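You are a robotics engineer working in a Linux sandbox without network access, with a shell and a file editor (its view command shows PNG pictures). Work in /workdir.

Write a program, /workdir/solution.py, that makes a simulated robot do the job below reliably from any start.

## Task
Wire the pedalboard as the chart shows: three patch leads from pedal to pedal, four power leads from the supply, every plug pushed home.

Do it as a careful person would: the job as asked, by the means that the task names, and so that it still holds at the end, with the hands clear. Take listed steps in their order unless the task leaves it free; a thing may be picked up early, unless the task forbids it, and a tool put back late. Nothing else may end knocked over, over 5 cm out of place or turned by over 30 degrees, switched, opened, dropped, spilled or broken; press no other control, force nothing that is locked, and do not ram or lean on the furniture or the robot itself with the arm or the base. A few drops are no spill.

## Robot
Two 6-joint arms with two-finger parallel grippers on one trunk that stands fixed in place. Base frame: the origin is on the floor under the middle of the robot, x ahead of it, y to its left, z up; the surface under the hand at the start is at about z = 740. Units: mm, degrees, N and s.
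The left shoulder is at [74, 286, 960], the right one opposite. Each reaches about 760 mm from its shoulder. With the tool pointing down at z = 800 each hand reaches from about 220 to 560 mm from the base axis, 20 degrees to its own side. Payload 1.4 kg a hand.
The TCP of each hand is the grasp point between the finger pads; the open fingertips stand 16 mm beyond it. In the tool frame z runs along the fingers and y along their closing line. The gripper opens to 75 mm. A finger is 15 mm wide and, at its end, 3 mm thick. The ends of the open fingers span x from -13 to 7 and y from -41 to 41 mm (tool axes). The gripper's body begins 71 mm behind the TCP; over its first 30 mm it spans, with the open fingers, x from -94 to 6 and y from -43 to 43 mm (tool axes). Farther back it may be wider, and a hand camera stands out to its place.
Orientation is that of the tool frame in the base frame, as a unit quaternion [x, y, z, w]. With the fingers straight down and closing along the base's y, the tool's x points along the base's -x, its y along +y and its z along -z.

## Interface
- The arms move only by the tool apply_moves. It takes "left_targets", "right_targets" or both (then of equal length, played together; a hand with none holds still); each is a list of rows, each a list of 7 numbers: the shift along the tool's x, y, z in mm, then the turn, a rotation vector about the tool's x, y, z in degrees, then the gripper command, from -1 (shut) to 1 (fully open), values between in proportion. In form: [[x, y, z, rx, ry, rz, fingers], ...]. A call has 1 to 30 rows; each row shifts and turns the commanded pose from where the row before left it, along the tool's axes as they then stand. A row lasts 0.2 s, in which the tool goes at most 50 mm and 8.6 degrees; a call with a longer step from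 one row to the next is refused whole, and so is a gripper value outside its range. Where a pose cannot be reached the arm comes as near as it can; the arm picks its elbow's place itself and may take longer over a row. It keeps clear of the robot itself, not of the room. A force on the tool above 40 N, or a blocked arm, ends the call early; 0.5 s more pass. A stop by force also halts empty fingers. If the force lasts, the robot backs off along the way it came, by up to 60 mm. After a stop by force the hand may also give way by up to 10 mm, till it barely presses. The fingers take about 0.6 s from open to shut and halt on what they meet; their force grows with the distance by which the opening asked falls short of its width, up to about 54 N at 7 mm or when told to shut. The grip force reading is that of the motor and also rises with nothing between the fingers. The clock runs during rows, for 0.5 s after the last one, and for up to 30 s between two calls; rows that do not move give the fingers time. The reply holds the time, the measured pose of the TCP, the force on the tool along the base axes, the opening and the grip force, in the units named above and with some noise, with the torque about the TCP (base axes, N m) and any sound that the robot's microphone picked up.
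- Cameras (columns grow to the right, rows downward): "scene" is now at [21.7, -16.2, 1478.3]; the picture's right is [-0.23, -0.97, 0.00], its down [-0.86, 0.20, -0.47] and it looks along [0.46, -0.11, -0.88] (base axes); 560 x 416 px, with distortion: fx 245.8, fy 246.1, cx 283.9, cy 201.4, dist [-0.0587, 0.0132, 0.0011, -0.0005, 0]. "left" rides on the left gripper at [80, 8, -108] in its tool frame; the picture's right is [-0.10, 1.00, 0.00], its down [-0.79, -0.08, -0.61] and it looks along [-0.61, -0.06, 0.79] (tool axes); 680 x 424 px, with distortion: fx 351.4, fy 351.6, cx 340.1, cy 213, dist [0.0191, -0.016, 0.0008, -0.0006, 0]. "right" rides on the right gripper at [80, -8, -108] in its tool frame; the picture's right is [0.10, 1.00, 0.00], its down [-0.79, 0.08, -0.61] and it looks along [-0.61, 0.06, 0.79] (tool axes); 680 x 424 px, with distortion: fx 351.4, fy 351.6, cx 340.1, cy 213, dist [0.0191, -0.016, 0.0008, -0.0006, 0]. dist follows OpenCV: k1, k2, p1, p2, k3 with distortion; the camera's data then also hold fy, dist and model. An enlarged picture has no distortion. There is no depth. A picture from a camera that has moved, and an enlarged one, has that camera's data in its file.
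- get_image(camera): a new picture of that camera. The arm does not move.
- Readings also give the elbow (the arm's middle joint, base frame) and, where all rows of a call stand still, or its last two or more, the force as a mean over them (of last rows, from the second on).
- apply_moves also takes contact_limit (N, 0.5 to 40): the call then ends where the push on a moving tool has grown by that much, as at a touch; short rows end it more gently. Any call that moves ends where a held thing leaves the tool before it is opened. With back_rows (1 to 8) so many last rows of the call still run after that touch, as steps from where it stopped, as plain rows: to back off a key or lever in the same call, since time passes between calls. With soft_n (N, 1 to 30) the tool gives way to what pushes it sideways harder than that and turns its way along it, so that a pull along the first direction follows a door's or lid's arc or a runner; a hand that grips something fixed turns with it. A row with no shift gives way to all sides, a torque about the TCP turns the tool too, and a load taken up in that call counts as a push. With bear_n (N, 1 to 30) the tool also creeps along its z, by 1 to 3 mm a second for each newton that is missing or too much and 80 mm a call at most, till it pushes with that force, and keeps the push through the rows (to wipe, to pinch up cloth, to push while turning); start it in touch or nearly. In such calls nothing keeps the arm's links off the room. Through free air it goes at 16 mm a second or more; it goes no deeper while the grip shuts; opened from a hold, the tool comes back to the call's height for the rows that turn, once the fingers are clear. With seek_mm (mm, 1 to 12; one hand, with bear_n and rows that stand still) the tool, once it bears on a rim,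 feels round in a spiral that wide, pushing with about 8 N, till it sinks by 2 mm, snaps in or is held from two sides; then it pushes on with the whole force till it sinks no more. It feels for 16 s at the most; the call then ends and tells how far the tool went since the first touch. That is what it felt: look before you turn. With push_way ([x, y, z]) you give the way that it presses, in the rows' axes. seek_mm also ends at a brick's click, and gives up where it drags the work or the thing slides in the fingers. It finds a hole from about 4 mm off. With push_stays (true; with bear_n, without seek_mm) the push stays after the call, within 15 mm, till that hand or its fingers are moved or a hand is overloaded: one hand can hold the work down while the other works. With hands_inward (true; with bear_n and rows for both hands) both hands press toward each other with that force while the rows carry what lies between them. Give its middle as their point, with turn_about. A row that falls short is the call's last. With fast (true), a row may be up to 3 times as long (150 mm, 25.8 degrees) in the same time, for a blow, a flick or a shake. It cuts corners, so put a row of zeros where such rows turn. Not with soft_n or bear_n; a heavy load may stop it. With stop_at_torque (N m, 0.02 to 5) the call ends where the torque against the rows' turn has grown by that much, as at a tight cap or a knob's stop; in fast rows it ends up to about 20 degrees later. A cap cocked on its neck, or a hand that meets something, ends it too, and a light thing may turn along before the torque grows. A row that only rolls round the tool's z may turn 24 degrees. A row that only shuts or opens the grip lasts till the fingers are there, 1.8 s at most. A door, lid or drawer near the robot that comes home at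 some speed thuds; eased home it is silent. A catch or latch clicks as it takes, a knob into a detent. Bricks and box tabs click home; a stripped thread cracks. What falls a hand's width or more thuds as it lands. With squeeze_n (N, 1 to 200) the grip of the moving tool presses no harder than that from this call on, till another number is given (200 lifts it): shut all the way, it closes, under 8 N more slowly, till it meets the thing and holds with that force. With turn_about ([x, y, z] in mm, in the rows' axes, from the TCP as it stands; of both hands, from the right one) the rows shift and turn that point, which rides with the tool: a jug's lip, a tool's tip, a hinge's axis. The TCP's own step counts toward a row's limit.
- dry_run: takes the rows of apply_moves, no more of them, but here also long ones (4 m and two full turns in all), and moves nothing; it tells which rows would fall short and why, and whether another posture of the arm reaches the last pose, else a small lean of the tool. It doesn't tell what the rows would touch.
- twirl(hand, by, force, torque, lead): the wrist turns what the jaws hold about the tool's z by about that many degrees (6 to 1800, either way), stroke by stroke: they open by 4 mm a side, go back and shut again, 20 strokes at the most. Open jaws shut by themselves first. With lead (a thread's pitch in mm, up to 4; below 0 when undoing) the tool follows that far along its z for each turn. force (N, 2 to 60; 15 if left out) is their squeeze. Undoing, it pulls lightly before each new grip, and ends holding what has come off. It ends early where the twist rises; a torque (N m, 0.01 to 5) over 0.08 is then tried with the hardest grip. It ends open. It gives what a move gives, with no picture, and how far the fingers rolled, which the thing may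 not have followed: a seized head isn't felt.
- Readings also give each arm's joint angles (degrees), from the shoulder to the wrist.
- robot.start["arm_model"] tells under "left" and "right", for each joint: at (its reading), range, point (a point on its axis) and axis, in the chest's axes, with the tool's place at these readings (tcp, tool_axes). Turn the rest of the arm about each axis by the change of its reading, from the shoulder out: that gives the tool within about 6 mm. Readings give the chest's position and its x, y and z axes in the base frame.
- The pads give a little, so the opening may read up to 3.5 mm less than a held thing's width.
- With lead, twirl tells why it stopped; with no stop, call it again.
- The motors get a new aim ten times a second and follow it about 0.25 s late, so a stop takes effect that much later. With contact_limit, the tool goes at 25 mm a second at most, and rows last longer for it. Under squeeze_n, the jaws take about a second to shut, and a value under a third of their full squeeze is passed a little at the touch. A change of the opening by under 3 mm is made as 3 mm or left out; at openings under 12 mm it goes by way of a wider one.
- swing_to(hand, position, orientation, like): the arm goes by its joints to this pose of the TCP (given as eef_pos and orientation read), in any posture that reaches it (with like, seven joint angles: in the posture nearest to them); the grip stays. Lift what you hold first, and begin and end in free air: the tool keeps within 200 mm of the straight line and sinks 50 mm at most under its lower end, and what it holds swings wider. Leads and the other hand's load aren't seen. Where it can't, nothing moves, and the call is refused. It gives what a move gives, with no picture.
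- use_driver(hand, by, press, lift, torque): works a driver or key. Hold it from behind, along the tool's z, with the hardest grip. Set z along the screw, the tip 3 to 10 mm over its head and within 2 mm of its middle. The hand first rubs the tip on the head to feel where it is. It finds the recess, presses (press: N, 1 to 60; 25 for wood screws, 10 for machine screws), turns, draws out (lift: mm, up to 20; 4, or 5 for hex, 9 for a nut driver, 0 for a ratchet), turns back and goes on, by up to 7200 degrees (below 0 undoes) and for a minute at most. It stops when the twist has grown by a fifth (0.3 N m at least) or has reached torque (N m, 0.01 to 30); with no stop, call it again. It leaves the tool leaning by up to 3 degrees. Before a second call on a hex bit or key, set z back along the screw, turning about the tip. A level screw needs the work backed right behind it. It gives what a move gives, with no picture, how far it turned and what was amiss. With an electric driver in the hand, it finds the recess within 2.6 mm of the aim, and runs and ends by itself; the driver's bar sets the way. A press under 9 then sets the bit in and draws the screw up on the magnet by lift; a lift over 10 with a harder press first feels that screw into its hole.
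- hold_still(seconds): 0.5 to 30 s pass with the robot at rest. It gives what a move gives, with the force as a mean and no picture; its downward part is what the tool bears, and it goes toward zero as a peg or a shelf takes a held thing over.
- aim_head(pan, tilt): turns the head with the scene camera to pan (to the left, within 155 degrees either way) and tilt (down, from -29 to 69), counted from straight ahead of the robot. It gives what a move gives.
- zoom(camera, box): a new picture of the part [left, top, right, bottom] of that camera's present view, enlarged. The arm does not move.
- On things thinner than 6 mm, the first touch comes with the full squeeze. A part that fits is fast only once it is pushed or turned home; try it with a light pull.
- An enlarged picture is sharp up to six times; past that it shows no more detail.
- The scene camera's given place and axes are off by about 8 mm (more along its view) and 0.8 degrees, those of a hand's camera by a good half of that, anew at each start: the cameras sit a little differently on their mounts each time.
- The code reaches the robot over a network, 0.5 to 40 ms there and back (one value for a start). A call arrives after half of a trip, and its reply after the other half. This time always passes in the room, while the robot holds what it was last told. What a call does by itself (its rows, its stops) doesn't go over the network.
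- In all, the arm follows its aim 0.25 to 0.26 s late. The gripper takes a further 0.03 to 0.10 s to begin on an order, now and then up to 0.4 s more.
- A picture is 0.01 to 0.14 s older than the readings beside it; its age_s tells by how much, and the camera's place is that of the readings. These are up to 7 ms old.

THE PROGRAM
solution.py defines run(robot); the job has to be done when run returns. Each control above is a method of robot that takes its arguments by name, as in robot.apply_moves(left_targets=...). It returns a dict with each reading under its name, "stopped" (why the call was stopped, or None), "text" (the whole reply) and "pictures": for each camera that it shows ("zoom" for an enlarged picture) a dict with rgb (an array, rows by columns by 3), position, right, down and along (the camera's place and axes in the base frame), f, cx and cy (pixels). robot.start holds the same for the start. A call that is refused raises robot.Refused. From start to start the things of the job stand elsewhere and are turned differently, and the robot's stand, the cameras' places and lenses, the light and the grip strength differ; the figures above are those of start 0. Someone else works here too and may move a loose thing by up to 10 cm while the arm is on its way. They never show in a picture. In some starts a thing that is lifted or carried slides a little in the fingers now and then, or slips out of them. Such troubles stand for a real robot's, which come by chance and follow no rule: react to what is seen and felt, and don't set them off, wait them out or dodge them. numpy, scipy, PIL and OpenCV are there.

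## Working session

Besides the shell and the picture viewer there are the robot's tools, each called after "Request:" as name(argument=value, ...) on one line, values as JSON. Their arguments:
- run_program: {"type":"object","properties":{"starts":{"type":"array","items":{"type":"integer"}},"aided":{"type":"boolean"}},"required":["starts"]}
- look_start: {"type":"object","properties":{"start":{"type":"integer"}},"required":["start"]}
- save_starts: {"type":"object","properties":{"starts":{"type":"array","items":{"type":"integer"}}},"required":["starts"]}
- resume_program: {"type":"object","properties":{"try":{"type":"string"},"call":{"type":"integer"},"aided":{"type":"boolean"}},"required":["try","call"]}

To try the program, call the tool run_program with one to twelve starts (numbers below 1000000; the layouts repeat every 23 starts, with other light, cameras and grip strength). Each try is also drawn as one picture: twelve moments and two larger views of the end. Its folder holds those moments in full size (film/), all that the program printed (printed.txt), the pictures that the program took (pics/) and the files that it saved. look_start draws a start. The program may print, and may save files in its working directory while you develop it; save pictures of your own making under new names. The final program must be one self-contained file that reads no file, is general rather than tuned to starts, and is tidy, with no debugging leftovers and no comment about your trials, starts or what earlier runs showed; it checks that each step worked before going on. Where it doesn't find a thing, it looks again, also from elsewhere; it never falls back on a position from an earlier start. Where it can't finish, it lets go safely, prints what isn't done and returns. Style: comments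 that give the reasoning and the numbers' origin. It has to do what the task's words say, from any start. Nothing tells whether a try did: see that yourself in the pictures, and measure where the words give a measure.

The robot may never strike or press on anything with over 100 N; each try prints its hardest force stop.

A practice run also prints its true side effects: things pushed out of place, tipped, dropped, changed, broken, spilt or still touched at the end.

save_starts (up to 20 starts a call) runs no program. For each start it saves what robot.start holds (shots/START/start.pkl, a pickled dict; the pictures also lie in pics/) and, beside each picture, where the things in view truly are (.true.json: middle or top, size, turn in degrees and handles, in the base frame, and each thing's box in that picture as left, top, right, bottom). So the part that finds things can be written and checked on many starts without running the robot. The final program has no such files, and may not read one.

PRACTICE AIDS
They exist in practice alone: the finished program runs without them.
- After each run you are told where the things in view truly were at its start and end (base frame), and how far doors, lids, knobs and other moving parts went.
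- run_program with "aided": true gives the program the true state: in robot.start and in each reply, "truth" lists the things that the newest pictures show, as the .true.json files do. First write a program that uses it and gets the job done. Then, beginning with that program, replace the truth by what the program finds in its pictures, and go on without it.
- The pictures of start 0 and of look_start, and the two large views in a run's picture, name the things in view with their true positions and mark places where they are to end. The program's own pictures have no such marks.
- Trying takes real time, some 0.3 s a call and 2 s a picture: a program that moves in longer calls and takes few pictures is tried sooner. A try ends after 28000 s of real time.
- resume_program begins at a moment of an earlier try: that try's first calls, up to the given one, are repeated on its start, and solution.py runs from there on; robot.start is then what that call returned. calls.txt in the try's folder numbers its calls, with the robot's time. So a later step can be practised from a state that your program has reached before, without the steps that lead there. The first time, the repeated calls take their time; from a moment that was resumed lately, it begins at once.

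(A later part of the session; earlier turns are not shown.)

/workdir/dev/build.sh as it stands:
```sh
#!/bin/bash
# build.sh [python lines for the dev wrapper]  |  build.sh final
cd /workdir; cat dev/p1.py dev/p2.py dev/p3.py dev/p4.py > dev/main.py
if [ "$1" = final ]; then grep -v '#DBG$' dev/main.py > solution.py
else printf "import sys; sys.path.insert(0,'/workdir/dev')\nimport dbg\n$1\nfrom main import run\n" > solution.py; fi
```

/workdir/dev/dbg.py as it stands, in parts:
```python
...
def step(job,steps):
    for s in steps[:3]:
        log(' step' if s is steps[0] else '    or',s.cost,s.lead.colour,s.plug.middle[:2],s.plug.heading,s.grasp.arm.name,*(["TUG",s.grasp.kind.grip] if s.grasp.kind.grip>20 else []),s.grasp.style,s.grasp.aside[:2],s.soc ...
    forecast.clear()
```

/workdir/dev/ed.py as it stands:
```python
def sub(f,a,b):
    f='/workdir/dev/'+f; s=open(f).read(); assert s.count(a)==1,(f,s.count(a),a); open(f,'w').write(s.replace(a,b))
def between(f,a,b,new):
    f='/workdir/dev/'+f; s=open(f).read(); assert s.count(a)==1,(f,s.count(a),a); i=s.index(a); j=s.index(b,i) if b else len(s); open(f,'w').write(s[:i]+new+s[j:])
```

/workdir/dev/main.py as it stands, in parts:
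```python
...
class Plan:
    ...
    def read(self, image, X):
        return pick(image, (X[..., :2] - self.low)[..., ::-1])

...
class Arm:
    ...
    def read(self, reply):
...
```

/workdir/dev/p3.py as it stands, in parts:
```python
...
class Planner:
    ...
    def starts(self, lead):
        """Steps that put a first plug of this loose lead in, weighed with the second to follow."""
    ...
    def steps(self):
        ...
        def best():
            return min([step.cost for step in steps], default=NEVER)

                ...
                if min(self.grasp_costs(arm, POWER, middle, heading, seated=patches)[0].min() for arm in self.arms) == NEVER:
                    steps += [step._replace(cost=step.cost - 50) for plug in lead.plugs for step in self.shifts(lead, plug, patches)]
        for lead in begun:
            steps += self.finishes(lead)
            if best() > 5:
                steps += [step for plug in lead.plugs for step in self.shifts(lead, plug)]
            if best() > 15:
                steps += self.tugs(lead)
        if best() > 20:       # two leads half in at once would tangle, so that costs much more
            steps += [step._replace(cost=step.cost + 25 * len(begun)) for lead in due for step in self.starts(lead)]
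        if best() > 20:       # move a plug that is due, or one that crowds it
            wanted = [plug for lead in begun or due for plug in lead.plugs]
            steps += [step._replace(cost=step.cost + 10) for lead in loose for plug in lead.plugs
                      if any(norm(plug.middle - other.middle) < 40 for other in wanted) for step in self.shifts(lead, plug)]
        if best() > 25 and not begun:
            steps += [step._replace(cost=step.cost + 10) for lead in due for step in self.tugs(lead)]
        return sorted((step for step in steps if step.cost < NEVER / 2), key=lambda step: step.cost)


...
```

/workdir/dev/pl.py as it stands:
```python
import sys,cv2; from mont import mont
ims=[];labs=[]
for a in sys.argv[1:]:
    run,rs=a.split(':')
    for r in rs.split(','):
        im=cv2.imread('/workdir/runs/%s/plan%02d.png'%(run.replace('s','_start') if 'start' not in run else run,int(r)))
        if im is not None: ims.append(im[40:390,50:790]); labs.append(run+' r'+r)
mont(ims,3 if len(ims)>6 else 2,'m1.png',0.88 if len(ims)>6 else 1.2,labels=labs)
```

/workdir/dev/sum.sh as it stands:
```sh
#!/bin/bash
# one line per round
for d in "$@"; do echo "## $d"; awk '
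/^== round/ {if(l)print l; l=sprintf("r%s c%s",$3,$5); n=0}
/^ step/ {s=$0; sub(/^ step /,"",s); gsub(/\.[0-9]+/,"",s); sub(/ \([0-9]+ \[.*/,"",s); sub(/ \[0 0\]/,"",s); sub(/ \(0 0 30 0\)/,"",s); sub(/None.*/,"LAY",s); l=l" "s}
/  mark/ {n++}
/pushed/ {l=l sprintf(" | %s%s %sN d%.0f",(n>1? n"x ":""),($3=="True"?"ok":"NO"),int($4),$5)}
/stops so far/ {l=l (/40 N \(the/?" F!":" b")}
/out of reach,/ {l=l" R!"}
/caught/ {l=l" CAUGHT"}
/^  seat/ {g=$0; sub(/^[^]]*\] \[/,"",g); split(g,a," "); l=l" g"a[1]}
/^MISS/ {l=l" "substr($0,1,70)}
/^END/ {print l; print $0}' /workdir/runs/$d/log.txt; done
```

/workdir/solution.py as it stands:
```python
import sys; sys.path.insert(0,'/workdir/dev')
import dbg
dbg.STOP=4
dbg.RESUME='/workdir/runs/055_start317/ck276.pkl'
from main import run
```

```bash
cd /workdir/dev; ./sum.sh 056_start317 | cut -c1-170; grep -E "round|lead blue|^ step|caught|lags|  grip" /workdir/runs/056_start317/log.txt | cut -c1-170; cat s3.txt | sed 's/\.0//g' | cut -c1-200; python pl.py 056s317:1,2,3,4
```

```text
## 056_start317
r1 c276 28 blue [-261 313] 151 left (180 0 -20 0) LAY
r2 c303 8 blue [-175 -61] -109 left LAY CAUGHT CAUGHT MISS its cable has caught on something
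r3 c326 11 blue [-171 -61] -109 right (180 0 30 0) LAY CAUGHT CAUGHT MISS its cable has caught on something
r4 c350 16 blue [-174 -74] -106 left TUG 51 LAY CAUGHT CAUGHT MISS its cable has caught on something
r5 c367
END calls 367 t 596.50 real 877.86 cpu 35.78
== round 1 call 276 t 0 real 665.08
 lead blue PHASE OUT 7 (([-261.0 313.0] 151 1.12))
 step 28.66 blue [-261.5 313.3] 151.06 left (180.00 0.00 -20.00 0.00) [0.0 0.0] None ([-195.7 -89.3 -23.8] 60.00)
  grip 12.40 [-1.1 -0.8 1.0]
  lags (3 3)
  lags (3 3 5 4 4 5 8 17 12 12)
== round 2 call 303 t 489.90 real 727.30
 lead blue PHASE OUT 8 (([-176.0 -61.0] -110 1.14))
 step 8.71 blue [-175.9 -61.4] -109.70 left (0.00 0.00 30.00 0.00) [0.0 0.0] None ([-131.1 -177.9 -23.8] -70.00)
  grip 12.40 [1.6 0.8 0.1]
  lags (6 5)
  caught [-135.7 -115.8 32.8] [-6.2 -27.3 12.0] (-2.50 9.60 -0.20)
  lags (16 30 3 3)
MISS its cable has caught on something
== round 3 call 326 t 526.80 real 777.93
 lead blue PHASE OUT 10 (([-172.0 -61.0] -110 1.15))
 step 11.70 blue [-171.7 -61.1] -109.95 right (180.00 0.00 30.00 0.00) [0.0 0.0] None ([-126.7 -190.2 -23.8] 110.00)
  grip 12.00 [1.7 0.1 -0.4]
  lags (4 4)
  caught [-127.2 -131.6 54.0] [-12.6 -22.5 -9.5] (-2.10 6.70 -1.10)
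  lags (12 27 5 5)
MISS its cable has caught on something
== round 4 call 350 t 564.20 real 830.63
 lead blue PHASE OUT 11 (([-173.0 -69.0] -111 1.14))
 step 16.75 blue [-174.1 -74.0] -106.67 left TUG 51.00 (0.00 0.00 30.00 0.00) [0.0 0.0] None ([-142.6 -146.5 -23.8] -70.00)
  grip 2.60 [0.2 0.1 -6.2]
  lags (5 5)
  caught [-135.4 -94.1 30.6] [-7.4 -36.1 14.0] (-4.50 10.90 -0.20)
MISS its cable has caught on something
== round 5 call 367 t 596.50 real 877.86
055_start311 ok 70 [ 0 35 34  1]
055_start321 ok 70 [ 0 26 40  3  0  1]
055_start299 ok 70 [ 0 35 35]
055_start320 ok 70 [ 0 24 42  4]
```

View /workdir/dev/m1.png

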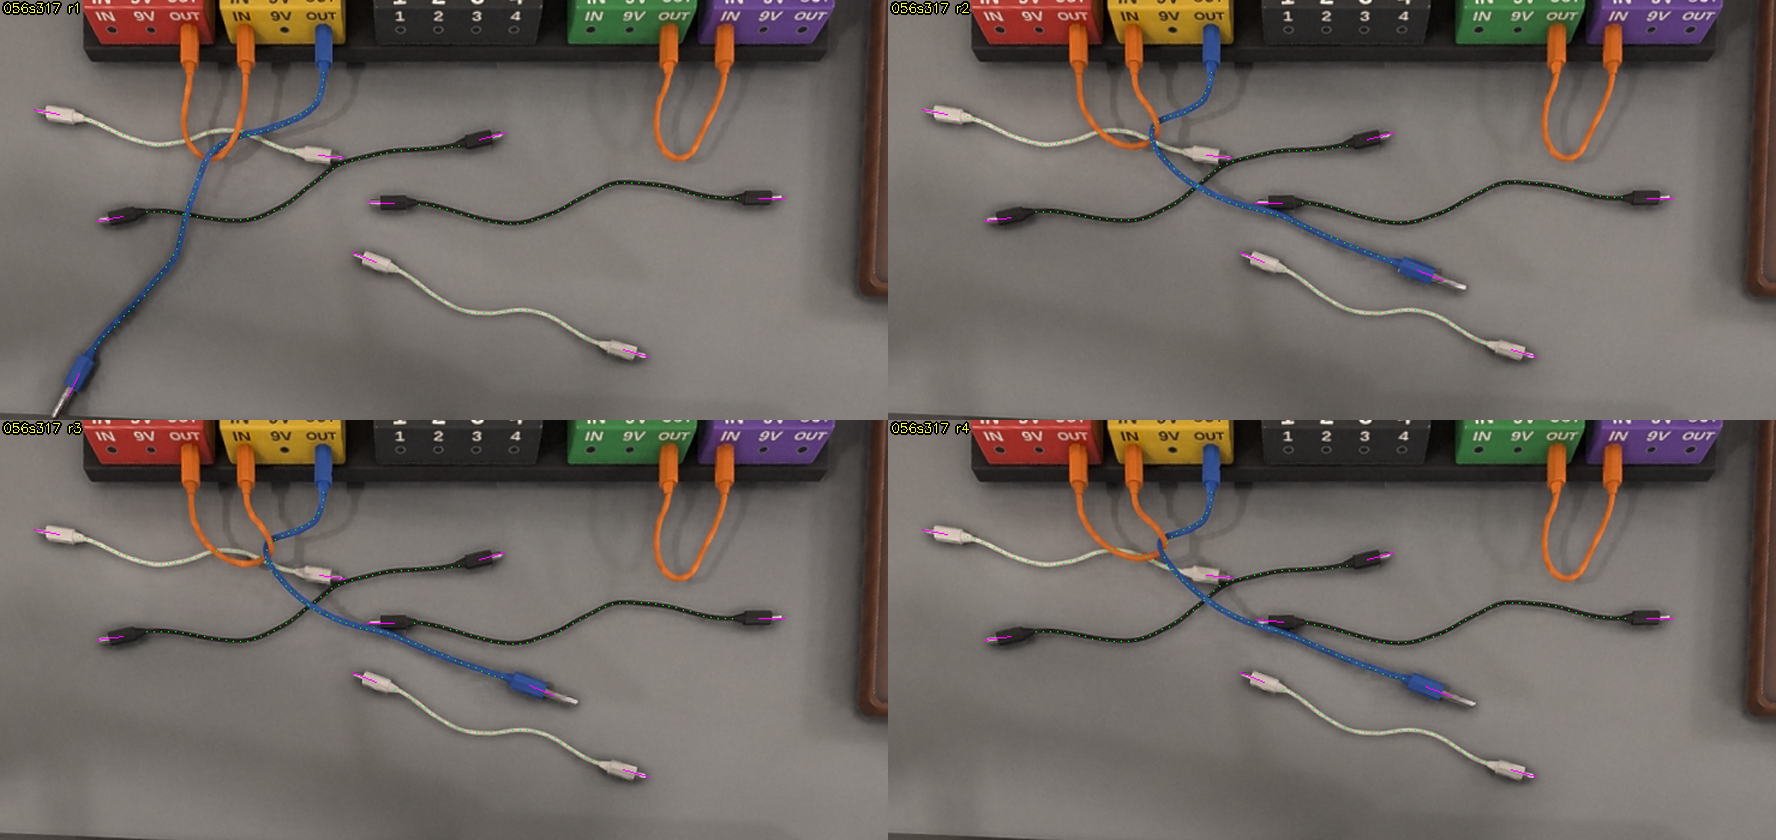

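```bash
cd /workdir/dev; python - <<'EOF'
from ed import *
sub('p3.py',"""        if best() > 20:       # two leads half in at once would tangle, so that costs much more
            steps += [step._replace(cost=step.cost + 25 * len(begun)) for lead in due for step in self.starts(lead)]
""","""        if best() > 20:       # with two leads half in at once, one may get threaded through the other: a last resort
            steps += [step._replace(cost=step.cost + 80 * len(begun)) for lead in due for step in self.starts(lead)]
""")
EOF
python - <<'EOF'
import glob,re
# how often was a second lead begun in the past?
for f in sorted(glob.glob('/workdir/runs/0[45]*/log.txt')):
    if f.split('/')[3]<'049': continue
    for b in open(f).read().split('== round ')[1:]:
        m=re.search(r'^ step (\S+) (\S+) .*\] (\S+ \S+) \(\d',b,re.M)
        if m and re.search(r'^ lead \S+ (?!None)',b,re.M): print(f.split('/')[3],b.split()[0],m[1],m[2],m[3],re.findall(r'^ lead \S+ (?!None).*',b,re.M)[-1][:70])
EOF
./build.sh "dbg.STOP=7\ndbg.RESUME='/workdir/runs/055_start317/ck071.pkl'"
```

```text
049_start31 2 3.15 blue -118.12 left  lead blue PHASE OUT 3 (([-254.0 -93.0] -118 1.17))
049_start31 5 1.05 orange 149.43 right  lead orange REVERB IN 3 (([-182.0 -156.0] 149 1.09))
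049_start31 7 8.38 orange -152.09 left  lead orange DRIVE OUT 6 (([-185.0 166.0] -152 1.00))
049_start31 8 3.37 orange -130.70 left  lead orange DRIVE OUT 4 (([-162.0 128.0] -131 1.06))
049_start31 10 1.91 white -110.91 left  lead white PHASE 9V 16 (([-152.0 2.0] -111 1.19))
049_start31 12 1.28 black -73.16 left  lead black DRIVE 9V 8 (([-176.0 77.0] -73 0.91))
049_start31 14 4.54 black 59.86 right  lead black REVERB 9V 13 (([-179.0 -132.0] 60 0.90))
049_start31 16 4.40 white -92.71 right  lead white supply 3 4 (([-142.0 -140.0] -93 1.19))
049_start32 2 2.68 blue -110.40 left  lead blue PHASE OUT 4 (([-243.0 -98.0] -110 1.16))
049_start32 5 1.25 orange 152.53 right  lead orange REVERB IN 3 (([-184.0 -160.0] 153 1.10))
049_start32 7 8.37 orange 156.45 left  lead orange PHASE IN 3 (([-184.0 220.0] 156 1.03))
049_start32 8 1.15 orange 89.60 left  lead orange PHASE IN 2 (([-95.0 303.0] 90 1.17))
049_start32 10 0.14 black -55.93 left  lead black DRIVE 9V 7 (([-153.0 89.0] -56 0.96))
049_start32 12 0.65 white -110.14 left  lead white PHASE 9V 4 (([-175.0 32.0] -110 1.15))
049_start32 14 16.96 white 124.93 right  lead white DELAY 9V 3 (([-194.0 -65.0] 125 1.18))
049_start32 17 9.76 black -51.52 right  lead black supply 4 17 (([-151.0 -108.0] -52 0.61))
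049_start37 2 3.02 blue -92.79 left  lead blue PHASE OUT 4 (([-209.0 -113.0] -93 1.18))
049_start37 5 7.49 orange 158.89 left  lead orange PHASE IN 5 (([-186.0 218.0] 159 0.95))
049_start37 6 1.58 orange 130.33 left  lead orange PHASE IN 2 (([-157.0 262.0] 130 1.07))
049_start37 8 0.40 orange 151.75 right  lead orange REVERB IN 3 (([-183.0 -158.0] 152 1.13))
049_start37 10 1.23 black -65.82 left  lead black DRIVE 9V 9 (([-160.0 83.0] -66 0.88))
049_start37 12 0.94 white -113.26 left  lead white PHASE 9V 4 (([-162.0 17.0] -113 1.14))
049_start37 14 19.40 white 112.79 right  lead white DELAY 9V 4 (([-181.0 -59.0] 113 1.20))
049_start37 15 23.81 white 110.24 right  lead white DELAY 9V 4 (([-163.0 -13.0] 110 1.20))
049_start37 18 3.83 black -65.12 right  lead black supply 4 7 (([-158.0 -199.0] -65 1.02))
049_start38 2 10.95 blue 101.61 right  lead blue DELAY IN 4 (([-210.0 132.0] 102 1.17))
049_start38 3 1.99 blue 77.71 left  lead blue DELAY IN 4 (([-109.0 161.0] 78 1.04))
049_start38 5 6.44 orange 149.88 left  lead orange REVERB IN 4 (([-183.0 -159.0] 150 1.02))
049_start38 6 0.17 orange 120.39 right  lead orange REVERB IN 4 (([-147.0 -111.0] 120 1.12))
049_start38 8 10.72 orange 157.05 left  lead orange PHASE IN 3 (([-186.0 217.0] 157 1.06))
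049_start38 11 2.56 black 63.98 right  lead black REVERB 9V 15 (([-168.0 -84.0] 64 0.89))
049_start38 13 0.03 white 107.49 right  lead white DELAY 9V 4 (([-176.0 -64.0] 107 1.14))
049_start38 15 0.03 black -90.60 left  lead black DRIVE 9V 7 (([-212.0 105.0] -91 0.97))
049_start38 17 0.39 white -113.91 left  lead white PHASE 9V 4 (([-174.0 24.0] -114 1.15))
049_start40 2 7.80 blue -104.47 left  lead blue PHASE OUT 3 (([-231.0 -108.0] -104 1.19))
049_start40 3 12.25 blue -88.50 right  lead blue PHASE OUT 3 (([-124.0 -160.0] -88 1.16))
049_start40 4 19.32 blue -81.43 right  lead blue PHASE OUT 3 (([-120.0 -160.0] -81 1.16))
049_start40 6 6.77 orange -155.92 left  lead orange DRIVE OUT 4 (([-187.0 173.0] -156 1.10))
049_start40 7 1.90 orange -121.39 left  lead orange DRIVE OUT 4 (([-146.0 112.0] -121 1.16))
049_start40 11 0.04 white 117.72 right  lead white DELAY 9V 4 (([-179.0 -33.0] 118 1.20))
049_start40 13 0.00 black 52.29 left  lead black supply 1 7 (([-148.0 196.0] 52 1.05))
049_start40 15 2.13 black 67.15 right  lead black REVERB 9V 9 (([-180.0 -107.0] 67 0.92))
049_start40 17 0.78 white -110.26 left  lead white PHASE 9V 4 (([-169.0 26.0] -110 1.10))
049_start41 2 9.47 blue -128.49 left  lead blue PHASE OUT 3 (([-286.0 -60.0] -128 1.13))
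049_start41 3 1.66 blue -87.77 right  lead blue PHASE OUT 3 (([-121.0 -166.0] -88 1.06))
049_start41 5 3.69 orange -157.87 left  lead orange DRIVE OUT 3 (([-188.0 174.0] -158 1.13))
049_start41 9 0.02 white 118.65 right  lead white DELAY 9V 4 (([-181.0 -40.0] 119 1.19))
049_start41 10 4.01 white 118.62 right  lead white DELAY 9V 4 (([-181.0 -40.0] 119 1.18))
049_start41 11 8.00 white 123.08 right  lead white DELAY 9V 4 (([-184.0 -38.0] 123 1.19))
049_start41 13 0.36 white -106.55 left  lead white PHASE 9V 3 (([-186.0 60.0] -107 1.07))
049_start41 15 3.25 black -64.53 right  lead black supply 4 7 (([-156.0 -200.0] -65 1.01))
049_start41 17 0.69 black -90.49 left  lead black DRIVE 9V 6 (([-199.0 119.0] -90 0.96))
049_start44 2 0.65 orange -131.69 left  lead orange DRIVE OUT 3 (([-163.0 131.0] -132 1.13))
049_start44 4 8.75 blue -100.79 left  lead blue PHASE OUT 4 (([-221.0 -106.0] -101 1.17))
049_start44 5 1.86 blue -79.77 right  lead blue PHASE OUT 4 (([-117.0 -164.0] -80 1.15))
049_start44 7 10.94 orange -152.06 right  lead orange DELAY OUT 3 (([-180.0 -222.0] -152 1.13))
049_start44 8 4.04 orange -116.22 right  lead orange DELAY OUT 3 (([-134.0 -279.0] -116 1.10))
049_start44 10 0.75 white -113.44 left  lead white PHASE 9V 4 (([-164.0 16.0] -113 1.14))
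049_start44 12 0.02 white 110.81 right  lead white DELAY 9V 4 (([-182.0 -86.0] 111 1.12))
049_start44 14 4.06 black -54.43 right  lead black supply 4 11 (([-129.0 -200.0] -54 0.99))
049_start44 16 1.57 black 50.30 left  lead black supply 1 10 (([-125.0 200.0] 50 1.02))
049_start48 2 3.94 orange 143.99 right  lead orange REVERB IN 3 (([-179.0 -152.0] 144 1.10))
049_start48 4 12.66 orange 151.20 left  lead orange PHASE IN 2 (([-182.0 226.0] 151 1.13))
049_start48 5 3.30 orange 111.74 right  lead orange PHASE IN 2 (([-137.0 278.0] 112 1.14))
049_start48 8 4.38 blue -91.24 left  lead blue PHASE OUT 3 (([-165.0 -141.0] -91 1.19))
049_start48 11 0.41 white 81.46 right  lead white DELAY 9V 4 (([-139.0 -33.0] 81 1.17))
049_start48 13 2.01 white -62.48 left  lead white PHASE 9V 4 (([-139.0 106.0] -62 1.14))
049_start48 19 6.13 black -66.31 left  lead black DRIVE 9V 7 (([-161.0 93.0] -66 0.95))
049_start57 2 2.50 blue 107.73 right  lead blue DELAY IN 4 (([-212.0 137.0] 108 1.17))
049_start57 4 9.80 orange 151.44 right  lead orange REVERB IN 11 (([-186.0 -163.0] 151 0.84))
049_start57 7 12.22 orange 155.44 left  lead orange PHASE IN 3 (([-185.0 218.0] 155 1.06))
049_start57 8 2.91 orange 88.86 left  lead orange PHASE IN 4 (([-86.0 306.0] 89 1.02))
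049_start57 9 6.90 orange 87.03 left  lead orange PHASE IN 3 (([-86.0 305.0] 87 1.04))
049_start57 10 10.74 orange 86.83 left  lead orange PHASE IN 3 (([-86.0 305.0] 87 1.06))
049_start57 11 14.80 orange 87.07 left  lead orange PHASE IN 3 (([-86.0 304.0] 87 1.04))
049_start57 12 18.86 orange 87.18 left  lead orange PHASE IN 3 (([-86.0 304.0] 87 1.04))
049_start57 13 22.67 orange 86.82 left  lead orange PHASE IN 3 (([-86.0 305.0] 87 1.06))
049_start57 15 16.67 orange 111.81 left  lead orange PHASE IN 3 (([-130.0 288.0] 112 1.00))
049_start57 16 25.88 orange 89.84 left  lead orange PHASE IN 3 (([-94.0 302.0] 90 1.16))
049_start57 18 4.07 black -58.99 right  lead black supply 4 12 (([-174.0 -182.0] -59 0.79))
049_start57 21 0.01 white 100.34 right  lead white DELAY 9V 4 (([-166.0 -49.0] 100 1.14))
049_start57 23 22.59 white -129.28 left  lead white PHASE 9V 6 (([-179.0 31.0] -129 0.96))
049_start57 24 29.95 white -116.33 left  lead white PHASE 9V 7 (([-161.0 12.0] -116 1.06))
049_start57 25 12.74 white -114.57 right  lead white PHASE 9V 12 (([-143.0 -9.0] -115 1.12))
049_start57 29 3.85 black -85.06 left  lead black DRIVE 9V 5 (([-170.0 98.0] -85 1.07))
049_start58 3 0.68 blue 95.06 left  lead blue DELAY IN 3 (([-200.0 136.0] 95 1.13))
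049_start58 6 2.40 orange 157.60 right  lead orange REVERB IN 2 (([-188.0 -167.0] 158 1.05))
049_start58 8 8.24 orange -151.07 left  lead orange PHASE IN 3 (([-186.0 124.0] -151 1.10))
049_start58 9 2.71 orange 112.06 left  lead orange PHASE IN 7 (([-137.0 282.0] 112 0.90))
049_start58 11 0.82 black 52.03 left  lead black supply 1 4 (([-147.0 201.0] 52 1.10))
049_start58 12 4.81 black 52.08 left  lead black supply 1 4 (([-147.0 201.0] 52 1.10))
049_start58 14 0.01 black 61.21 right  lead black REVERB 9V 6 (([-133.0 -53.0] 61 0.99))
049_start58 16 0.03 white -114.23 left  lead white PHASE 9V 4 (([-171.0 26.0] -114 1.12))
049_start58 17 4.01 white -118.90 left  lead white PHASE 9V 4 (([-171.0 23.0] -119 1.18))
049_start58 18 8.03 white -118.58 left  lead white PHASE 9V 3 (([-170.0 19.0] -119 1.16))
049_start58 21 4.30 white 81.20 right  lead white DELAY 9V 4 (([-135.0 -25.0] 81 1.10))
049_start62 4 0.33 orange -143.01 left  lead orange DRIVE OUT 3 (([-176.0 150.0] -143 1.13))
049_start62 10 2.71 blue 85.05 right  lead blue DELAY IN 4 (([-172.0 134.0] 85 1.16))
049_start62 13 2.27 black 56.13 right  lead black REVERB 9V 14 (([-152.0 -90.0] 56 0.81))
049_start62 15 0.13 white 98.67 right  lead white DELAY 9V 4 (([-164.0 -54.0] 99 1.17))
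049_start62 17 2.71 white -96.23 left  lead white PHASE 9V 9 (([-181.0 68.0] -96 0.85))
049_start62 19 4.72 black -64.54 left  lead black DRIVE 9V 8 (([-147.0 74.0] -65 0.95))
049_start65 2 3.90 blue -87.84 left  lead blue PHASE OUT 3 (([-201.0 -110.0] -88 1.18))
049_start65 5 7.71 orange -148.60 left  lead orange DRIVE OUT 3 (([-184.0 162.0] -149 1.13))
049_start65 6 9.98 orange -148.67 right  lead orange DRIVE OUT 3 (([-184.0 162.0] -149 1.13))
049_start65 7 0.95 orange -118.39 left  lead orange DRIVE OUT 3 (([-144.0 112.0] -118 1.15))
049_start65 9 0.00 orange 117.36 right  lead orange REVERB IN 3 (([-151.0 -115.0] 117 1.14))
049_start65 11 0.26 white -112.45 left  lead white PHASE 9V 3 (([-182.0 41.0] -112 1.18))
049_start65 13 0.01 black 59.33 left  lead black supply 1 5 (([-155.0 204.0] 59 1.11))
049_start65 15 0.93 white 102.09 right  lead white DELAY 9V 4 (([-167.0 -49.0] 102 1.20))
049_start65 18 3.65 black -38.79 right  lead black supply 4 6 (([-136.0 -153.0] -39 1.14))
053_start207 2 0.98 orange -158.32 left  lead orange DRIVE OUT 3 (([-187.0 173.0] -158 1.13))
053_start207 4 2.50 blue 112.65 right  lead blue DELAY IN 4 (([-224.0 129.0] 113 1.13))
053_start207 7 7.57 orange 152.17 right  lead orange REVERB IN 4 (([-187.0 -167.0] 152 1.11))
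053_start207 8 3.23 orange 117.70 right  lead orange REVERB IN 5 (([-148.0 -114.0] 118 1.02))
053_start207 10 0.07 black 65.44 right  lead black REVERB 9V 10 (([-171.0 -97.0] 65 0.96))
053_start207 13 0.21 white 108.56 right  lead white DELAY 9V 4 (([-167.0 -30.0] 109 1.19))
053_start207 17 2.50 black -80.31 left  lead black DRIVE 9V 6 (([-189.0 90.0] -80 1.02))
053_start207 21 5.13 white 128.08 right  lead white supply 2 3 (([-195.0 91.0] 128 1.19))
053_start208 2 3.05 blue 100.92 right  lead blue DELAY IN 4 (([-226.0 117.0] 101 1.16))
053_start208 4 2.69 orange -157.79 left  lead orange DRIVE OUT 3 (([-187.0 174.0] -158 1.11))
053_start208 6 8.09 orange -168.24 right  lead orange REVERB IN 3 (([-190.0 -240.0] -168 1.13))
053_start208 7 1.74 orange 131.22 right  lead orange REVERB IN 3 (([-164.0 -128.0] 131 1.11))
053_start208 9 0.00 black -62.62 right  lead black supply 4 7 (([-148.0 -206.0] -63 1.04))
053_start208 11 0.08 white 99.24 right  lead white DELAY 9V 3 (([-163.0 -43.0] 99 1.16))
053_start208 13 0.76 black -89.28 left  lead black DRIVE 9V 8 (([-184.0 76.0] -89 0.95))
053_start208 15 0.22 white -104.72 left  lead white PHASE 9V 3 (([-183.0 51.0] -105 1.15))
053_start209 3 2.14 orange 122.08 right  lead orange REVERB IN 3 (([-151.0 -114.0] 122 1.13))
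053_start209 6 5.52 blue -94.55 left  lead blue PHASE OUT 2 (([-171.0 -139.0] -95 1.19))
053_start209 9 12.42 orange 154.05 left  lead orange PHASE IN 3 (([-184.0 221.0] 154 1.13))
053_start209 10 3.37 orange 111.83 right  lead orange PHASE IN 2 (([-137.0 278.0] 112 1.18))
053_start209 13 0.45 white 83.33 right  lead white DELAY 9V 5 (([-140.0 -32.0] 83 1.18))
053_start209 15 1.24 white -60.25 left  lead white PHASE 9V 6 (([-137.0 112.0] -60 1.07))
053_start209 21 7.36 black -68.08 left  lead black DRIVE 9V 10 (([-154.0 76.0] -68 0.87))
053_start210 2 3.63 blue -105.53 left  lead blue PHASE OUT 4 (([-230.0 -107.0] -106 1.06))
053_start210 5 0.40 orange 150.35 right  lead orange REVERB IN 3 (([-183.0 -159.0] 150 1.10))
053_start210 7 8.86 orange -150.17 right  lead orange DRIVE OUT 3 (([-182.0 157.0] -150 1.06))
053_start210 8 15.08 orange -132.72 left  lead orange DRIVE OUT 5 (([-163.0 130.0] -133 0.97))
053_start210 10 0.68 black 69.72 right  lead black REVERB 9V 12 (([-180.0 -103.0] 70 0.91))
053_start210 12 0.04 white 122.10 right  lead white DELAY 9V 3 (([-185.0 -43.0] 122 1.20))
053_start210 13 7.25 white 110.03 left  lead white DELAY 9V 3 (([-187.0 -47.0] 110 1.19))
053_start210 14 6.00 white 126.25 right  lead white DELAY 9V 3 (([-201.0 -60.0] 126 1.19))
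053_start210 16 0.03 white -108.28 left  lead white PHASE 9V 3 (([-187.0 63.0] -108 1.11))
053_start210 18 0.11 black -84.27 left  lead black DRIVE 9V 7 (([-188.0 84.0] -84 0.94))
053_start211 2 3.99 blue 118.39 right  lead blue DELAY IN 4 (([-249.0 112.0] 118 1.16))
053_start211 5 2.88 orange -153.04 left  lead orange DRIVE OUT 3 (([-185.0 167.0] -153 1.08))
053_start211 10 0.24 white -107.16 left  lead white PHASE 9V 3 (([-185.0 51.0] -107 1.12))
053_start211 13 1.95 black 67.72 right  lead black REVERB 9V 10 (([-173.0 -104.0] 68 0.94))
053_start211 15 1.28 white 104.79 right  lead white DELAY 9V 5 (([-168.0 -40.0] 105 1.19))
053_start211 17 0.24 black -72.30 left  lead black DRIVE 9V 8 (([-181.0 94.0] -72 0.93))
053_start212 2 3.24 blue -113.80 left  lead blue PHASE OUT 3 (([-239.0 -106.0] -114 1.16))
053_start212 6 12.21 orange -151.07 left  lead orange DRIVE OUT 4 (([-184.0 164.0] -151 1.03))
053_start212 7 1.75 orange -120.28 left  lead orange DRIVE OUT 4 (([-144.0 114.0] -120 1.11))
053_start212 9 0.11 white 114.26 right  lead white DELAY 9V 4 (([-180.0 -51.0] 114 1.19))
053_start212 12 0.86 white -70.44 left  lead white PHASE 9V 3 (([-153.0 104.0] -70 1.19))
053_start212 14 1.52 black 69.65 right  lead black REVERB 9V 12 (([-182.0 -122.0] 70 0.86))
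053_start212 17 0.00 black 57.45 left  lead black supply 1 3 (([-121.0 221.0] 57 1.11))
053_start213 2 3.09 blue 99.53 right  lead blue DELAY IN 4 (([-228.0 109.0] 100 1.16))
053_start213 6 1.98 orange -148.49 left  lead orange DRIVE OUT 3 (([-181.0 159.0] -148 1.12))
053_start213 8 8.46 white 71.69 right  lead white DELAY 9V 6 (([-135.0 -44.0] 72 1.05))
053_start213 10 0.58 white -118.90 left  lead white PHASE 9V 3 (([-179.0 28.0] -119 1.08))
053_start213 12 0.14 black -84.23 left  lead black DRIVE 9V 7 (([-205.0 103.0] -84 0.95))
053_start213 14 0.71 black 71.45 right  lead black REVERB 9V 10 (([-176.0 -83.0] 71 0.90))
053_start214 2 3.44 blue -103.37 left  lead blue PHASE OUT 3 (([-220.0 -116.0] -103 1.08))
053_start214 5 1.20 orange 158.79 right  lead orange REVERB IN 2 (([-188.0 -172.0] 159 1.10))
053_start214 7 7.94 orange -152.10 left  lead orange DRIVE OUT 4 (([-186.0 169.0] -152 1.12))
< truncated lines 167-262 >
...(([-285.0 -63.0] -127 1.14))
054_start225 3 1.11 blue -87.18 right  lead blue PHASE OUT 3 (([-122.0 -164.0] -87 1.15))
054_start225 5 3.55 orange -155.02 left  lead orange DRIVE OUT 3 (([-187.0 171.0] -155 1.13))
054_start225 9 13.31 black -87.58 left  lead black DRIVE 9V 10 (([-186.0 63.0] -88 0.84))
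054_start225 10 14.27 black -86.96 left  lead black DRIVE 9V 10 (([-186.0 63.0] -87 0.86))
054_start225 12 2.38 black -127.49 left  lead black DRIVE 9V 8 (([-238.0 67.0] -127 0.89))
054_start225 14 0.00 black -68.17 right  lead black supply 4 5 (([-159.0 -202.0] -68 1.09))
054_start225 16 0.21 white 105.30 right  lead white DELAY 9V 4 (([-170.0 -49.0] 105 1.17))
054_start225 18 9.77 white -101.88 right  lead white PHASE 9V 4 (([-181.0 66.0] -102 1.03))
054_start225 19 14.04 white -129.36 right  lead white PHASE 9V 3 (([-198.0 59.0] -129 1.13))
054_start225 20 1.32 white -127.35 left  lead white PHASE 9V 3 (([-188.0 38.0] -127 1.15))
054_start226 2 3.22 blue -88.95 left  lead blue PHASE OUT 3 (([-202.0 -113.0] -89 1.18))
054_start226 5 7.16 orange -147.30 right  lead orange DRIVE OUT 3 (([-181.0 158.0] -147 1.11))
054_start226 6 0.86 orange -120.78 left  lead orange DRIVE OUT 3 (([-147.0 114.0] -121 1.15))
054_start226 8 0.00 orange 119.59 right  lead orange REVERB IN 3 (([-150.0 -115.0] 120 1.14))
054_start226 10 0.12 white -111.23 left  lead white PHASE 9V 3 (([-180.0 40.0] -111 1.18))
054_start226 12 0.00 black 59.72 left  lead black supply 1 8 (([-154.0 201.0] 60 1.11))
054_start226 13 3.04 black 62.08 left  lead black supply 1 9 (([-154.0 201.0] 62 1.09))
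054_start226 15 0.01 white 109.26 right  lead white DELAY 9V 4 (([-172.0 -39.0] 109 1.20))
054_start226 17 0.80 black 73.65 right  lead black REVERB 9V 10 (([-186.0 -103.0] 74 0.90))
054_start227 2 6.13 blue -104.76 left  lead blue PHASE OUT 5 (([-260.0 -87.0] -105 1.15))
054_start227 8 6.59 orange -152.95 right  lead orange DRIVE OUT 4 (([-185.0 167.0] -153 1.09))
054_start227 9 2.01 orange -133.75 left  lead orange DRIVE OUT 4 (([-165.0 132.0] -134 1.11))
054_start227 11 0.01 white 111.56 right  lead white DELAY 9V 5 (([-178.0 -59.0] 112 1.15))
054_start227 14 0.64 white -111.11 left  lead white PHASE 9V 3 (([-180.0 39.0] -111 1.19))
054_start227 16 0.24 black -76.66 left  lead black DRIVE 9V 6 (([-188.0 94.0] -77 0.95))
054_start227 20 4.22 black 60.46 right  lead black REVERB 9V 7 (([-167.0 -128.0] 60 0.92))
054_start228 2 0.53 orange -131.14 left  lead orange DRIVE OUT 3 (([-163.0 132.0] -131 1.12))
054_start228 4 8.58 blue -101.14 left  lead blue PHASE OUT 3 (([-222.0 -107.0] -101 1.18))
054_start228 5 3.58 blue -88.69 right  lead blue PHASE OUT 3 (([-122.0 -165.0] -89 1.15))
054_start228 7 10.79 orange -150.59 right  lead orange DELAY OUT 3 (([-179.0 -225.0] -151 1.15))
054_start228 8 4.14 orange -117.16 right  lead orange DELAY OUT 2 (([-131.0 -285.0] -117 1.11))
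054_start228 11 0.67 white -115.30 left  lead white PHASE 9V 3 (([-163.0 14.0] -115 1.11))
054_start228 13 0.05 white 112.71 right  lead white DELAY 9V 4 (([-181.0 -63.0] 113 1.07))
054_start228 15 3.78 black -54.15 right  lead black supply 4 8 (([-133.0 -196.0] -54 1.07))
054_start228 17 1.47 black 49.01 left  lead black supply 1 8 (([-126.0 197.0] 49 1.06))
054_start229 2 4.50 blue -105.10 left  lead blue PHASE OUT 3 (([-233.0 -103.0] -105 1.15))
054_start229 4 7.71 orange -150.78 left  lead orange DRIVE OUT 3 (([-185.0 165.0] -151 1.12))
054_start229 5 2.04 orange -120.20 left  lead orange DRIVE OUT 4 (([-146.0 113.0] -120 1.12))
054_start229 8 0.12 orange 149.52 right  lead orange REVERB IN 3 (([-182.0 -158.0] 150 1.09))
054_start229 10 0.26 black 44.55 left  lead black supply 1 6 (([-155.0 190.0] 45 1.06))
054_start229 12 0.01 white 114.26 right  lead white DELAY 9V 4 (([-184.0 -78.0] 114 1.20))
054_start229 14 1.01 black 76.36 right  lead black REVERB 9V 10 (([-176.0 -78.0] 76 0.90))
054_start229 17 4.22 white -45.93 left  lead white PHASE 9V 8 (([-136.0 69.0] -46 1.19))
054_start229 18 4.60 white -39.97 left  lead white PHASE 9V 7 (([-133.0 37.0] -40 1.20))
054_start241 2 2.50 blue 107.66 right  lead blue DELAY IN 4 (([-212.0 135.0] 108 1.17))
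054_start241 5 8.08 orange 150.89 right  lead orange REVERB IN 4 (([-185.0 -163.0] 151 1.08))
054_start241 8 14.66 orange 152.99 left  lead orange PHASE IN 3 (([-184.0 221.0] 153 1.10))
054_start241 9 3.13 orange 88.83 left  lead orange PHASE IN 3 (([-86.0 305.0] 89 1.10))
054_start241 10 6.10 orange 88.94 left  lead orange PHASE IN 3 (([-86.0 306.0] 89 1.10))
054_start241 11 18.12 orange 88.49 left  lead orange PHASE IN 3 (([-86.0 306.0] 88 1.10))
054_start241 13 15.96 orange 112.52 left  lead orange PHASE IN 3 (([-126.0 290.0] 113 1.02))
054_start241 15 18.50 orange 110.97 left  lead orange PHASE IN 2 (([-136.0 267.0] 111 1.15))
054_start241 16 0.40 orange 79.84 left  lead orange PHASE IN 2 (([-90.0 291.0] 80 1.16))
054_start241 18 0.85 black -61.90 right  lead black supply 4 8 (([-171.0 -189.0] -62 0.97))
054_start241 21 0.10 white 103.31 right  lead white DELAY 9V 5 (([-168.0 -44.0] 103 1.14))
054_start241 23 5.59 black -52.08 left  lead black DRIVE 9V 4 (([-137.0 87.0] -52 1.07))
054_start241 25 8.88 white -96.11 right  lead white PHASE 9V 3 (([-183.0 80.0] -96 1.12))
055_start299 2 1.07 orange -158.69 left  lead orange DRIVE OUT 3 (([-188.0 175.0] -159 1.16))
055_start299 4 2.50 blue 111.55 right  lead blue DELAY IN 3 (([-225.0 129.0] 112 1.17))
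055_start299 7 7.55 orange 150.41 right  lead orange REVERB IN 3 (([-187.0 -165.0] 150 1.13))
055_start299 8 11.11 orange 119.58 right  lead orange REVERB IN 4 (([-146.0 -111.0] 120 1.12))
055_start299 10 1.91 black 59.94 right  lead black REVERB 9V 11 (([-167.0 -87.0] 60 0.94))
055_start299 12 0.08 white 100.04 right  lead white DELAY 9V 4 (([-160.0 -28.0] 100 1.13))
055_start299 15 1.88 black -80.40 left  lead black DRIVE 9V 8 (([-189.0 88.0] -80 1.00))
055_start299 19 5.02 white 130.46 right  lead white supply 2 4 (([-196.0 91.0] 130 1.19))
055_start301 2 4.10 orange 145.22 right  lead orange REVERB IN 3 (([-180.0 -153.0] 145 1.17))
055_start301 4 13.22 orange 154.67 left  lead orange PHASE IN 2 (([-186.0 220.0] 155 1.13))
055_start301 5 3.23 orange 112.49 right  lead orange PHASE IN 2 (([-137.0 278.0] 112 1.11))
055_start301 10 11.20 blue 96.96 right  lead blue DELAY IN 20 (([-188.0 80.0] 97 0.64))
055_start301 11 10.30 blue 102.77 right  lead blue DELAY IN 36 (([-186.0 32.0] 103 0.63))
055_start301 13 5.05 blue 112.19 right  lead blue DELAY IN 6 (([-173.0 141.0] 112 1.19))
055_start301 16 0.67 white 85.53 right  lead white DELAY 9V 4 (([-144.0 -32.0] 86 1.19))
055_start301 18 1.58 white -89.20 left  lead white PHASE 9V 3 (([-155.0 26.0] -89 1.20))
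055_start301 22 5.43 black 50.98 left  lead black supply 1 5 (([-125.0 165.0] 51 1.03))
055_start308 2 2.91 blue -108.75 left  lead blue PHASE OUT 3 (([-242.0 -97.0] -109 1.18))
055_start308 6 8.35 orange 162.54 left  lead orange PHASE IN 3 (([-188.0 211.0] 163 1.07))
055_start308 7 0.00 orange 89.84 left  lead orange PHASE IN 2 (([-96.0 303.0] 90 1.15))
055_start308 9 0.20 black -62.07 left  lead black DRIVE 9V 7 (([-157.0 83.0] -62 0.95))
055_start308 11 0.45 white -113.36 left  lead white PHASE 9V 4 (([-176.0 33.0] -113 1.15))
055_start308 14 17.15 white 111.37 right  lead white DELAY 9V 4 (([-181.0 -64.0] 111 1.14))
055_start308 17 3.00 black -38.60 right  lead black supply 4 6 (([-138.0 -113.0] -39 1.06))
055_start310 2 2.50 blue 107.50 right  lead blue DELAY IN 4 (([-213.0 136.0] 107 1.16))
055_start310 4 8.01 orange 152.47 right  lead orange REVERB IN 6 (([-187.0 -168.0] 152 0.96))
055_start310 5 1.23 orange 115.72 right  lead orange REVERB IN 4 (([-133.0 -96.0] 116 1.12))
055_start310 7 15.28 orange 150.30 left  lead orange PHASE IN 3 (([-181.0 226.0] 150 1.12))
055_start310 8 4.25 orange 83.58 left  lead orange PHASE IN 2 (([-88.0 301.0] 84 1.08))
055_start310 9 7.59 orange 83.35 left  lead orange PHASE IN 2 (([-88.0 301.0] 83 1.07))
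055_start310 10 19.41 orange 83.78 left  lead orange PHASE IN 2 (([-88.0 301.0] 84 1.07))
055_start310 12 16.28 orange 109.34 left  lead orange PHASE IN 3 (([-126.0 289.0] 109 1.04))
055_start310 14 18.23 orange 123.29 left  lead orange PHASE IN 3 (([-152.0 268.0] 123 1.11))
055_start310 16 2.14 orange 62.97 left  lead orange PHASE IN 3 (([-83.0 283.0] 63 1.11))
055_start310 17 5.56 orange 69.94 left  lead orange PHASE IN 3 (([-87.0 286.0] 70 1.08))
055_start310 18 16.63 orange 72.18 left  lead orange PHASE IN 3 (([-90.0 287.0] 72 1.08))
055_start310 20 0.60 black -63.45 right  lead black supply 4 7 (([-176.0 -192.0] -63 1.03))
055_start310 23 0.00 white 105.85 right  lead white DELAY 9V 4 (([-173.0 -59.0] 106 1.07))
055_start310 25 0.37 black -76.45 left  lead black DRIVE 9V 5 (([-180.0 149.0] -76 1.07))
055_start310 27 23.09 white -119.58 left  lead white PHASE 9V 3 (([-173.0 32.0] -120 1.12))
055_start310 28 26.72 white -115.48 left  lead white PHASE 9V 3 (([-164.0 13.0] -115 1.13))
055_start310 29 11.97 white -113.21 right  lead white PHASE 9V 2 (([-143.0 -11.0] -113 1.17))
055_start311 3 2.53 blue 108.57 left  lead blue DELAY IN 3 (([-218.0 137.0] 109 1.17))
055_start311 6 2.36 orange 155.76 right  lead orange REVERB IN 2 (([-186.0 -169.0] 156 1.14))
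055_start311 8 8.15 orange -152.54 left  lead orange PHASE IN 3 (([-187.0 129.0] -153 1.13))
055_start311 9 0.09 orange 113.89 left  lead orange PHASE IN 2 (([-136.0 282.0] 114 1.10))
055_start311 11 0.79 black 62.01 right  lead black REVERB 9V 11 (([-148.0 -90.0] 62 0.94))
055_start311 13 0.27 white -117.50 left  lead white PHASE 9V 3 (([-179.0 32.0] -118 1.17))
055_start311 16 3.92 white 77.36 right  lead white DELAY 9V 4 (([-131.0 -23.0] 77 1.12))
055_start311 18 1.27 black 53.74 left  lead black supply 1 10 (([-152.0 197.0] 54 1.11))
055_start311 19 3.36 black 61.83 left  lead black supply 1 10 (([-154.0 199.0] 62 1.13))
055_start315 2 1.21 orange 137.02 right  lead orange REVERB IN 3 (([-174.0 -140.0] 137 1.16))
055_start315 5 0.27 orange -142.69 left  lead orange DRIVE OUT 3 (([-176.0 150.0] -143 1.16))
055_start315 9 2.90 blue 80.36 right  lead blue DELAY IN 2 (([-149.0 136.0] 80 1.17))
055_start315 11 1.65 black 62.65 right  lead black REVERB 9V 11 (([-146.0 -77.0] 63 0.86))
055_start315 14 0.16 white 104.87 right  lead white DELAY 9V 4 (([-171.0 -52.0] 105 1.19))
055_start315 16 1.08 white -115.93 left  lead white PHASE 9V 3 (([-183.0 38.0] -116 1.11))
055_start315 18 3.78 black -66.67 left  lead black DRIVE 9V 7 (([-154.0 78.0] -67 0.95))
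055_start316 2 7.59 blue -104.27 left  lead blue PHASE OUT 3 (([-231.0 -107.0] -104 1.17))
055_start316 4 5.86 blue -90.42 right  lead blue PHASE OUT 3 (([-169.0 -138.0] -90 1.16))
055_start316 6 6.78 orange -156.32 left  lead orange DRIVE OUT 4 (([-188.0 173.0] -156 1.13))
055_start316 7 1.36 orange -121.71 left  lead orange DRIVE OUT 4 (([-146.0 112.0] -122 1.14))
055_start316 12 0.05 white 114.42 right  lead white DELAY 9V 5 (([-186.0 -82.0] 114 1.18))
055_start316 14 0.19 black 52.62 left  lead black supply 1 7 (([-143.0 201.0] 53 1.06))
055_start316 16 1.48 black 72.04 right  lead black REVERB 9V 9 (([-186.0 -103.0] 72 0.91))
055_start316 18 0.72 white -114.45 left  lead white PHASE 9V 4 (([-169.0 23.0] -114 1.12))
055_start317 2 36.71 orange DRIVE OUT  lead blue PHASE OUT 3 (([-265.0 313.0] 124 1.17))
055_start317 3 8.15 orange -162.40 left  lead blue PHASE OUT 3 (([-270.0 310.0] 127 1.16))
055_start317 4 0.05 orange -125.46 left  lead blue PHASE OUT 4 (([-263.0 297.0] 118 1.18))
055_start317 5 35.62 orange REVERB IN  lead blue PHASE OUT 8 (([-261.0 313.0] 151 1.12))
055_start318 2 2.50 blue -87.30 left  lead blue PHASE OUT 3 (([-200.0 -110.0] -87 1.18))
055_start318 4 7.23 orange -146.99 right  lead orange DRIVE OUT 3 (([-181.0 158.0] -147 1.15))
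055_start318 5 1.21 orange -120.34 left  lead orange DRIVE OUT 3 (([-146.0 114.0] -120 1.14))
055_start318 7 0.00 orange 119.21 right  lead orange REVERB IN 3 (([-151.0 -116.0] 119 1.15))
055_start318 9 0.04 black 54.91 left  lead black supply 1 7 (([-148.0 193.0] 55 1.08))
055_start318 11 0.31 white -105.06 left  lead white PHASE 9V 3 (([-178.0 46.0] -105 1.19))
055_start318 13 0.01 white 106.55 right  lead white DELAY 9V 3 (([-170.0 -39.0] 107 1.20))
055_start318 16 1.14 black 72.77 right  lead black REVERB 9V 9 (([-190.0 -104.0] 73 0.89))
055_start319 2 5.47 blue -101.62 left  lead blue PHASE OUT 4 (([-255.0 -88.0] -102 1.19))
055_start319 6 6.32 orange -151.99 right  lead orange DRIVE OUT 3 (([-185.0 166.0] -152 1.15))
055_start319 7 1.90 orange -132.96 left  lead orange DRIVE OUT 3 (([-163.0 130.0] -133 1.14))
055_start319 9 0.00 white 106.25 right  lead white DELAY 9V 4 (([-174.0 -60.0] 106 1.18))
055_start319 11 0.53 white -98.19 left  lead white PHASE 9V 3 (([-184.0 69.0] -98 1.08))
055_start319 13 0.50 black -90.69 left  lead black DRIVE 9V 7 (([-212.0 103.0] -91 0.92))
055_start319 15 3.46 black -40.19 right  lead black supply 4 8 (([-140.0 -78.0] -40 1.08))
055_start320 2 0.42 orange -131.26 left  lead orange DRIVE OUT 3 (([-164.0 131.0] -131 1.16))
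055_start320 4 8.80 blue -104.41 left  lead blue PHASE OUT 3 (([-226.0 -110.0] -104 1.18))
055_start320 5 19.55 blue -86.59 right  lead blue PHASE OUT 3 (([-119.0 -165.0] -87 1.10))
055_start320 7 10.20 orange -154.74 right  lead orange DELAY OUT 2 (([-183.0 -218.0] -155 1.09))
055_start320 8 3.26 orange -116.60 right  lead orange DELAY OUT 2 (([-134.0 -282.0] -117 1.06))
055_start320 10 0.20 white -110.38 left  lead white PHASE 9V 3 (([-176.0 34.0] -110 1.19))
055_start320 12 1.32 black 47.76 left  lead black supply 1 5 (([-127.0 195.0] 48 1.12))
055_start320 13 4.03 black 51.83 left  lead black supply 1 5 (([-127.0 203.0] 52 1.10))
055_start320 15 0.52 white 108.21 right  lead white DELAY 9V 5 (([-180.0 -80.0] 108 1.17))
055_start320 18 3.04 black -60.58 right  lead black supply 4 5 (([-143.0 -202.0] -61 1.12))
055_start321 2 4.74 blue -104.92 left  lead blue PHASE OUT 3 (([-233.0 -103.0] -105 1.18))
055_start321 4 7.85 orange -153.42 left  lead orange DRIVE OUT 3 (([-187.0 170.0] -153 1.13))
055_start321 5 1.82 orange -119.46 left  lead orange DRIVE OUT 4 (([-146.0 112.0] -119 1.13))
055_start321 7 0.09 orange 149.23 right  lead orange REVERB IN 2 (([-183.0 -158.0] 149 1.16))
055_start321 9 0.02 white 117.20 right  lead white DELAY 9V 4 (([-186.0 -66.0] 117 1.17))
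055_start321 12 1.07 black 44.08 left  lead black supply 1 6 (([-154.0 187.0] 44 1.03))
055_start321 14 1.57 black 73.32 right  lead black REVERB 9V 10 (([-179.0 -88.0] 73 0.88))
055_start321 16 13.32 white -87.45 left  lead white supply 2 11 (([-159.0 5.0] -87 1.04))
055_start321 17 11.89 white -102.31 left  lead white supply 2 6 (([-188.0 -8.0] -102 1.13))
056_start317 1 28.66 blue 151.06 left  lead blue PHASE OUT 7 (([-261.0 313.0] 151 1.12))
056_start317 2 8.71 blue -109.70 left  lead blue PHASE OUT 8 (([-176.0 -61.0] -110 1.14))
056_start317 3 11.70 blue -109.95 right  lead blue PHASE OUT 10 (([-172.0 -61.0] -110 1.15))
```

Request:
resume_program(try="055_start317", call=71)

```text
start 317: the program ran to its end; ended at 455 s after 214 calls; force stops 0; side effects: none; picture: runs/057_start317/film.png
truly, at the start (base frame, mm): orange patch lead middle [291.0, 219.0, 743.0]; orange patch plug middle [301.0, 321.0, 746.0], turned -165.0 degrees; orange patch plug middle [280.0, 116.0, 746.0], turned -165.0 degrees; orange patch lead middle [325.0, -130.0, 743.0]; orange patch plug middle [328.0, -27.0, 746.0], turned -161.0 degrees; orange patch plug middle [322.0, -233.0, 746.0], turned -161.0 degrees; blue patch lead middle [234.0, 126.0, 743.0]; blue patch plug middle [231.0, 306.0, 746.0], turned -161.0 degrees; blue patch plug middle [238.0, -54.0, 746.0], turned -160.0 degrees; black power lead middle [405.0, 114.0, 742.0]; black power plug middle [372.0, 262.0, 745.0], turned -156.0 degrees; black power plug middle [448.0, -32.0, 745.0], turned -155.0 degrees; white power lead middle [310.0, -55.0, 742.0]; white power plug middle [342.0, 49.0, 745.0], turned 176.0 degrees; white power plug middle [278.0, -159.0, 745.0], turned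 175.0 degrees; white power lead middle [442.0, 209.0, 742.0]
truly, at the end (base frame, mm): orange patch lead middle [438.0, 183.0, 776.0]; orange patch plug middle [502.0, 202.0, 781.0], turned -44.0 degrees; orange patch plug middle [504.0, 158.0, 781.0], turned -81.0 degrees; orange patch lead middle [325.0, -130.0, 743.0]; orange patch plug middle [328.0, -27.0, 747.0], turned 178.0 degrees; orange patch plug middle [322.0, -233.0, 747.0], turned -2.0 degrees; blue patch lead middle [432.0, -1.0, 773.0]; blue patch plug middle [515.0, -116.0, 781.0], turned 92.0 degrees; blue patch plug middle [507.0, 96.0, 781.0], turned 112.0 degrees; black power lead middle [405.0, 114.0, 742.0]; black power plug middle [372.0, 262.0, 745.0], turned -156.0 degrees; white power lead middle [319.0, -58.0, 742.0]; white power plug middle [374.0, 34.0, 746.0], turned -35.0 degrees; white power plug middle [278.0, -160.0, 746.0], turned -17.0 degrees; white power lead middle [442.0, 209.0, 742.0]; white power plug middle [454.0, 317.0, 745.0], turned -173.0 degrees
Stopped: debug stop
Not done: DELAY OUT, REVERB IN, DRIVE 9V, supply 1, PHASE 9V, supply 2, supply 3, DELAY 9V, supply 4, REVERB 9V
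calls 285 real 644
```

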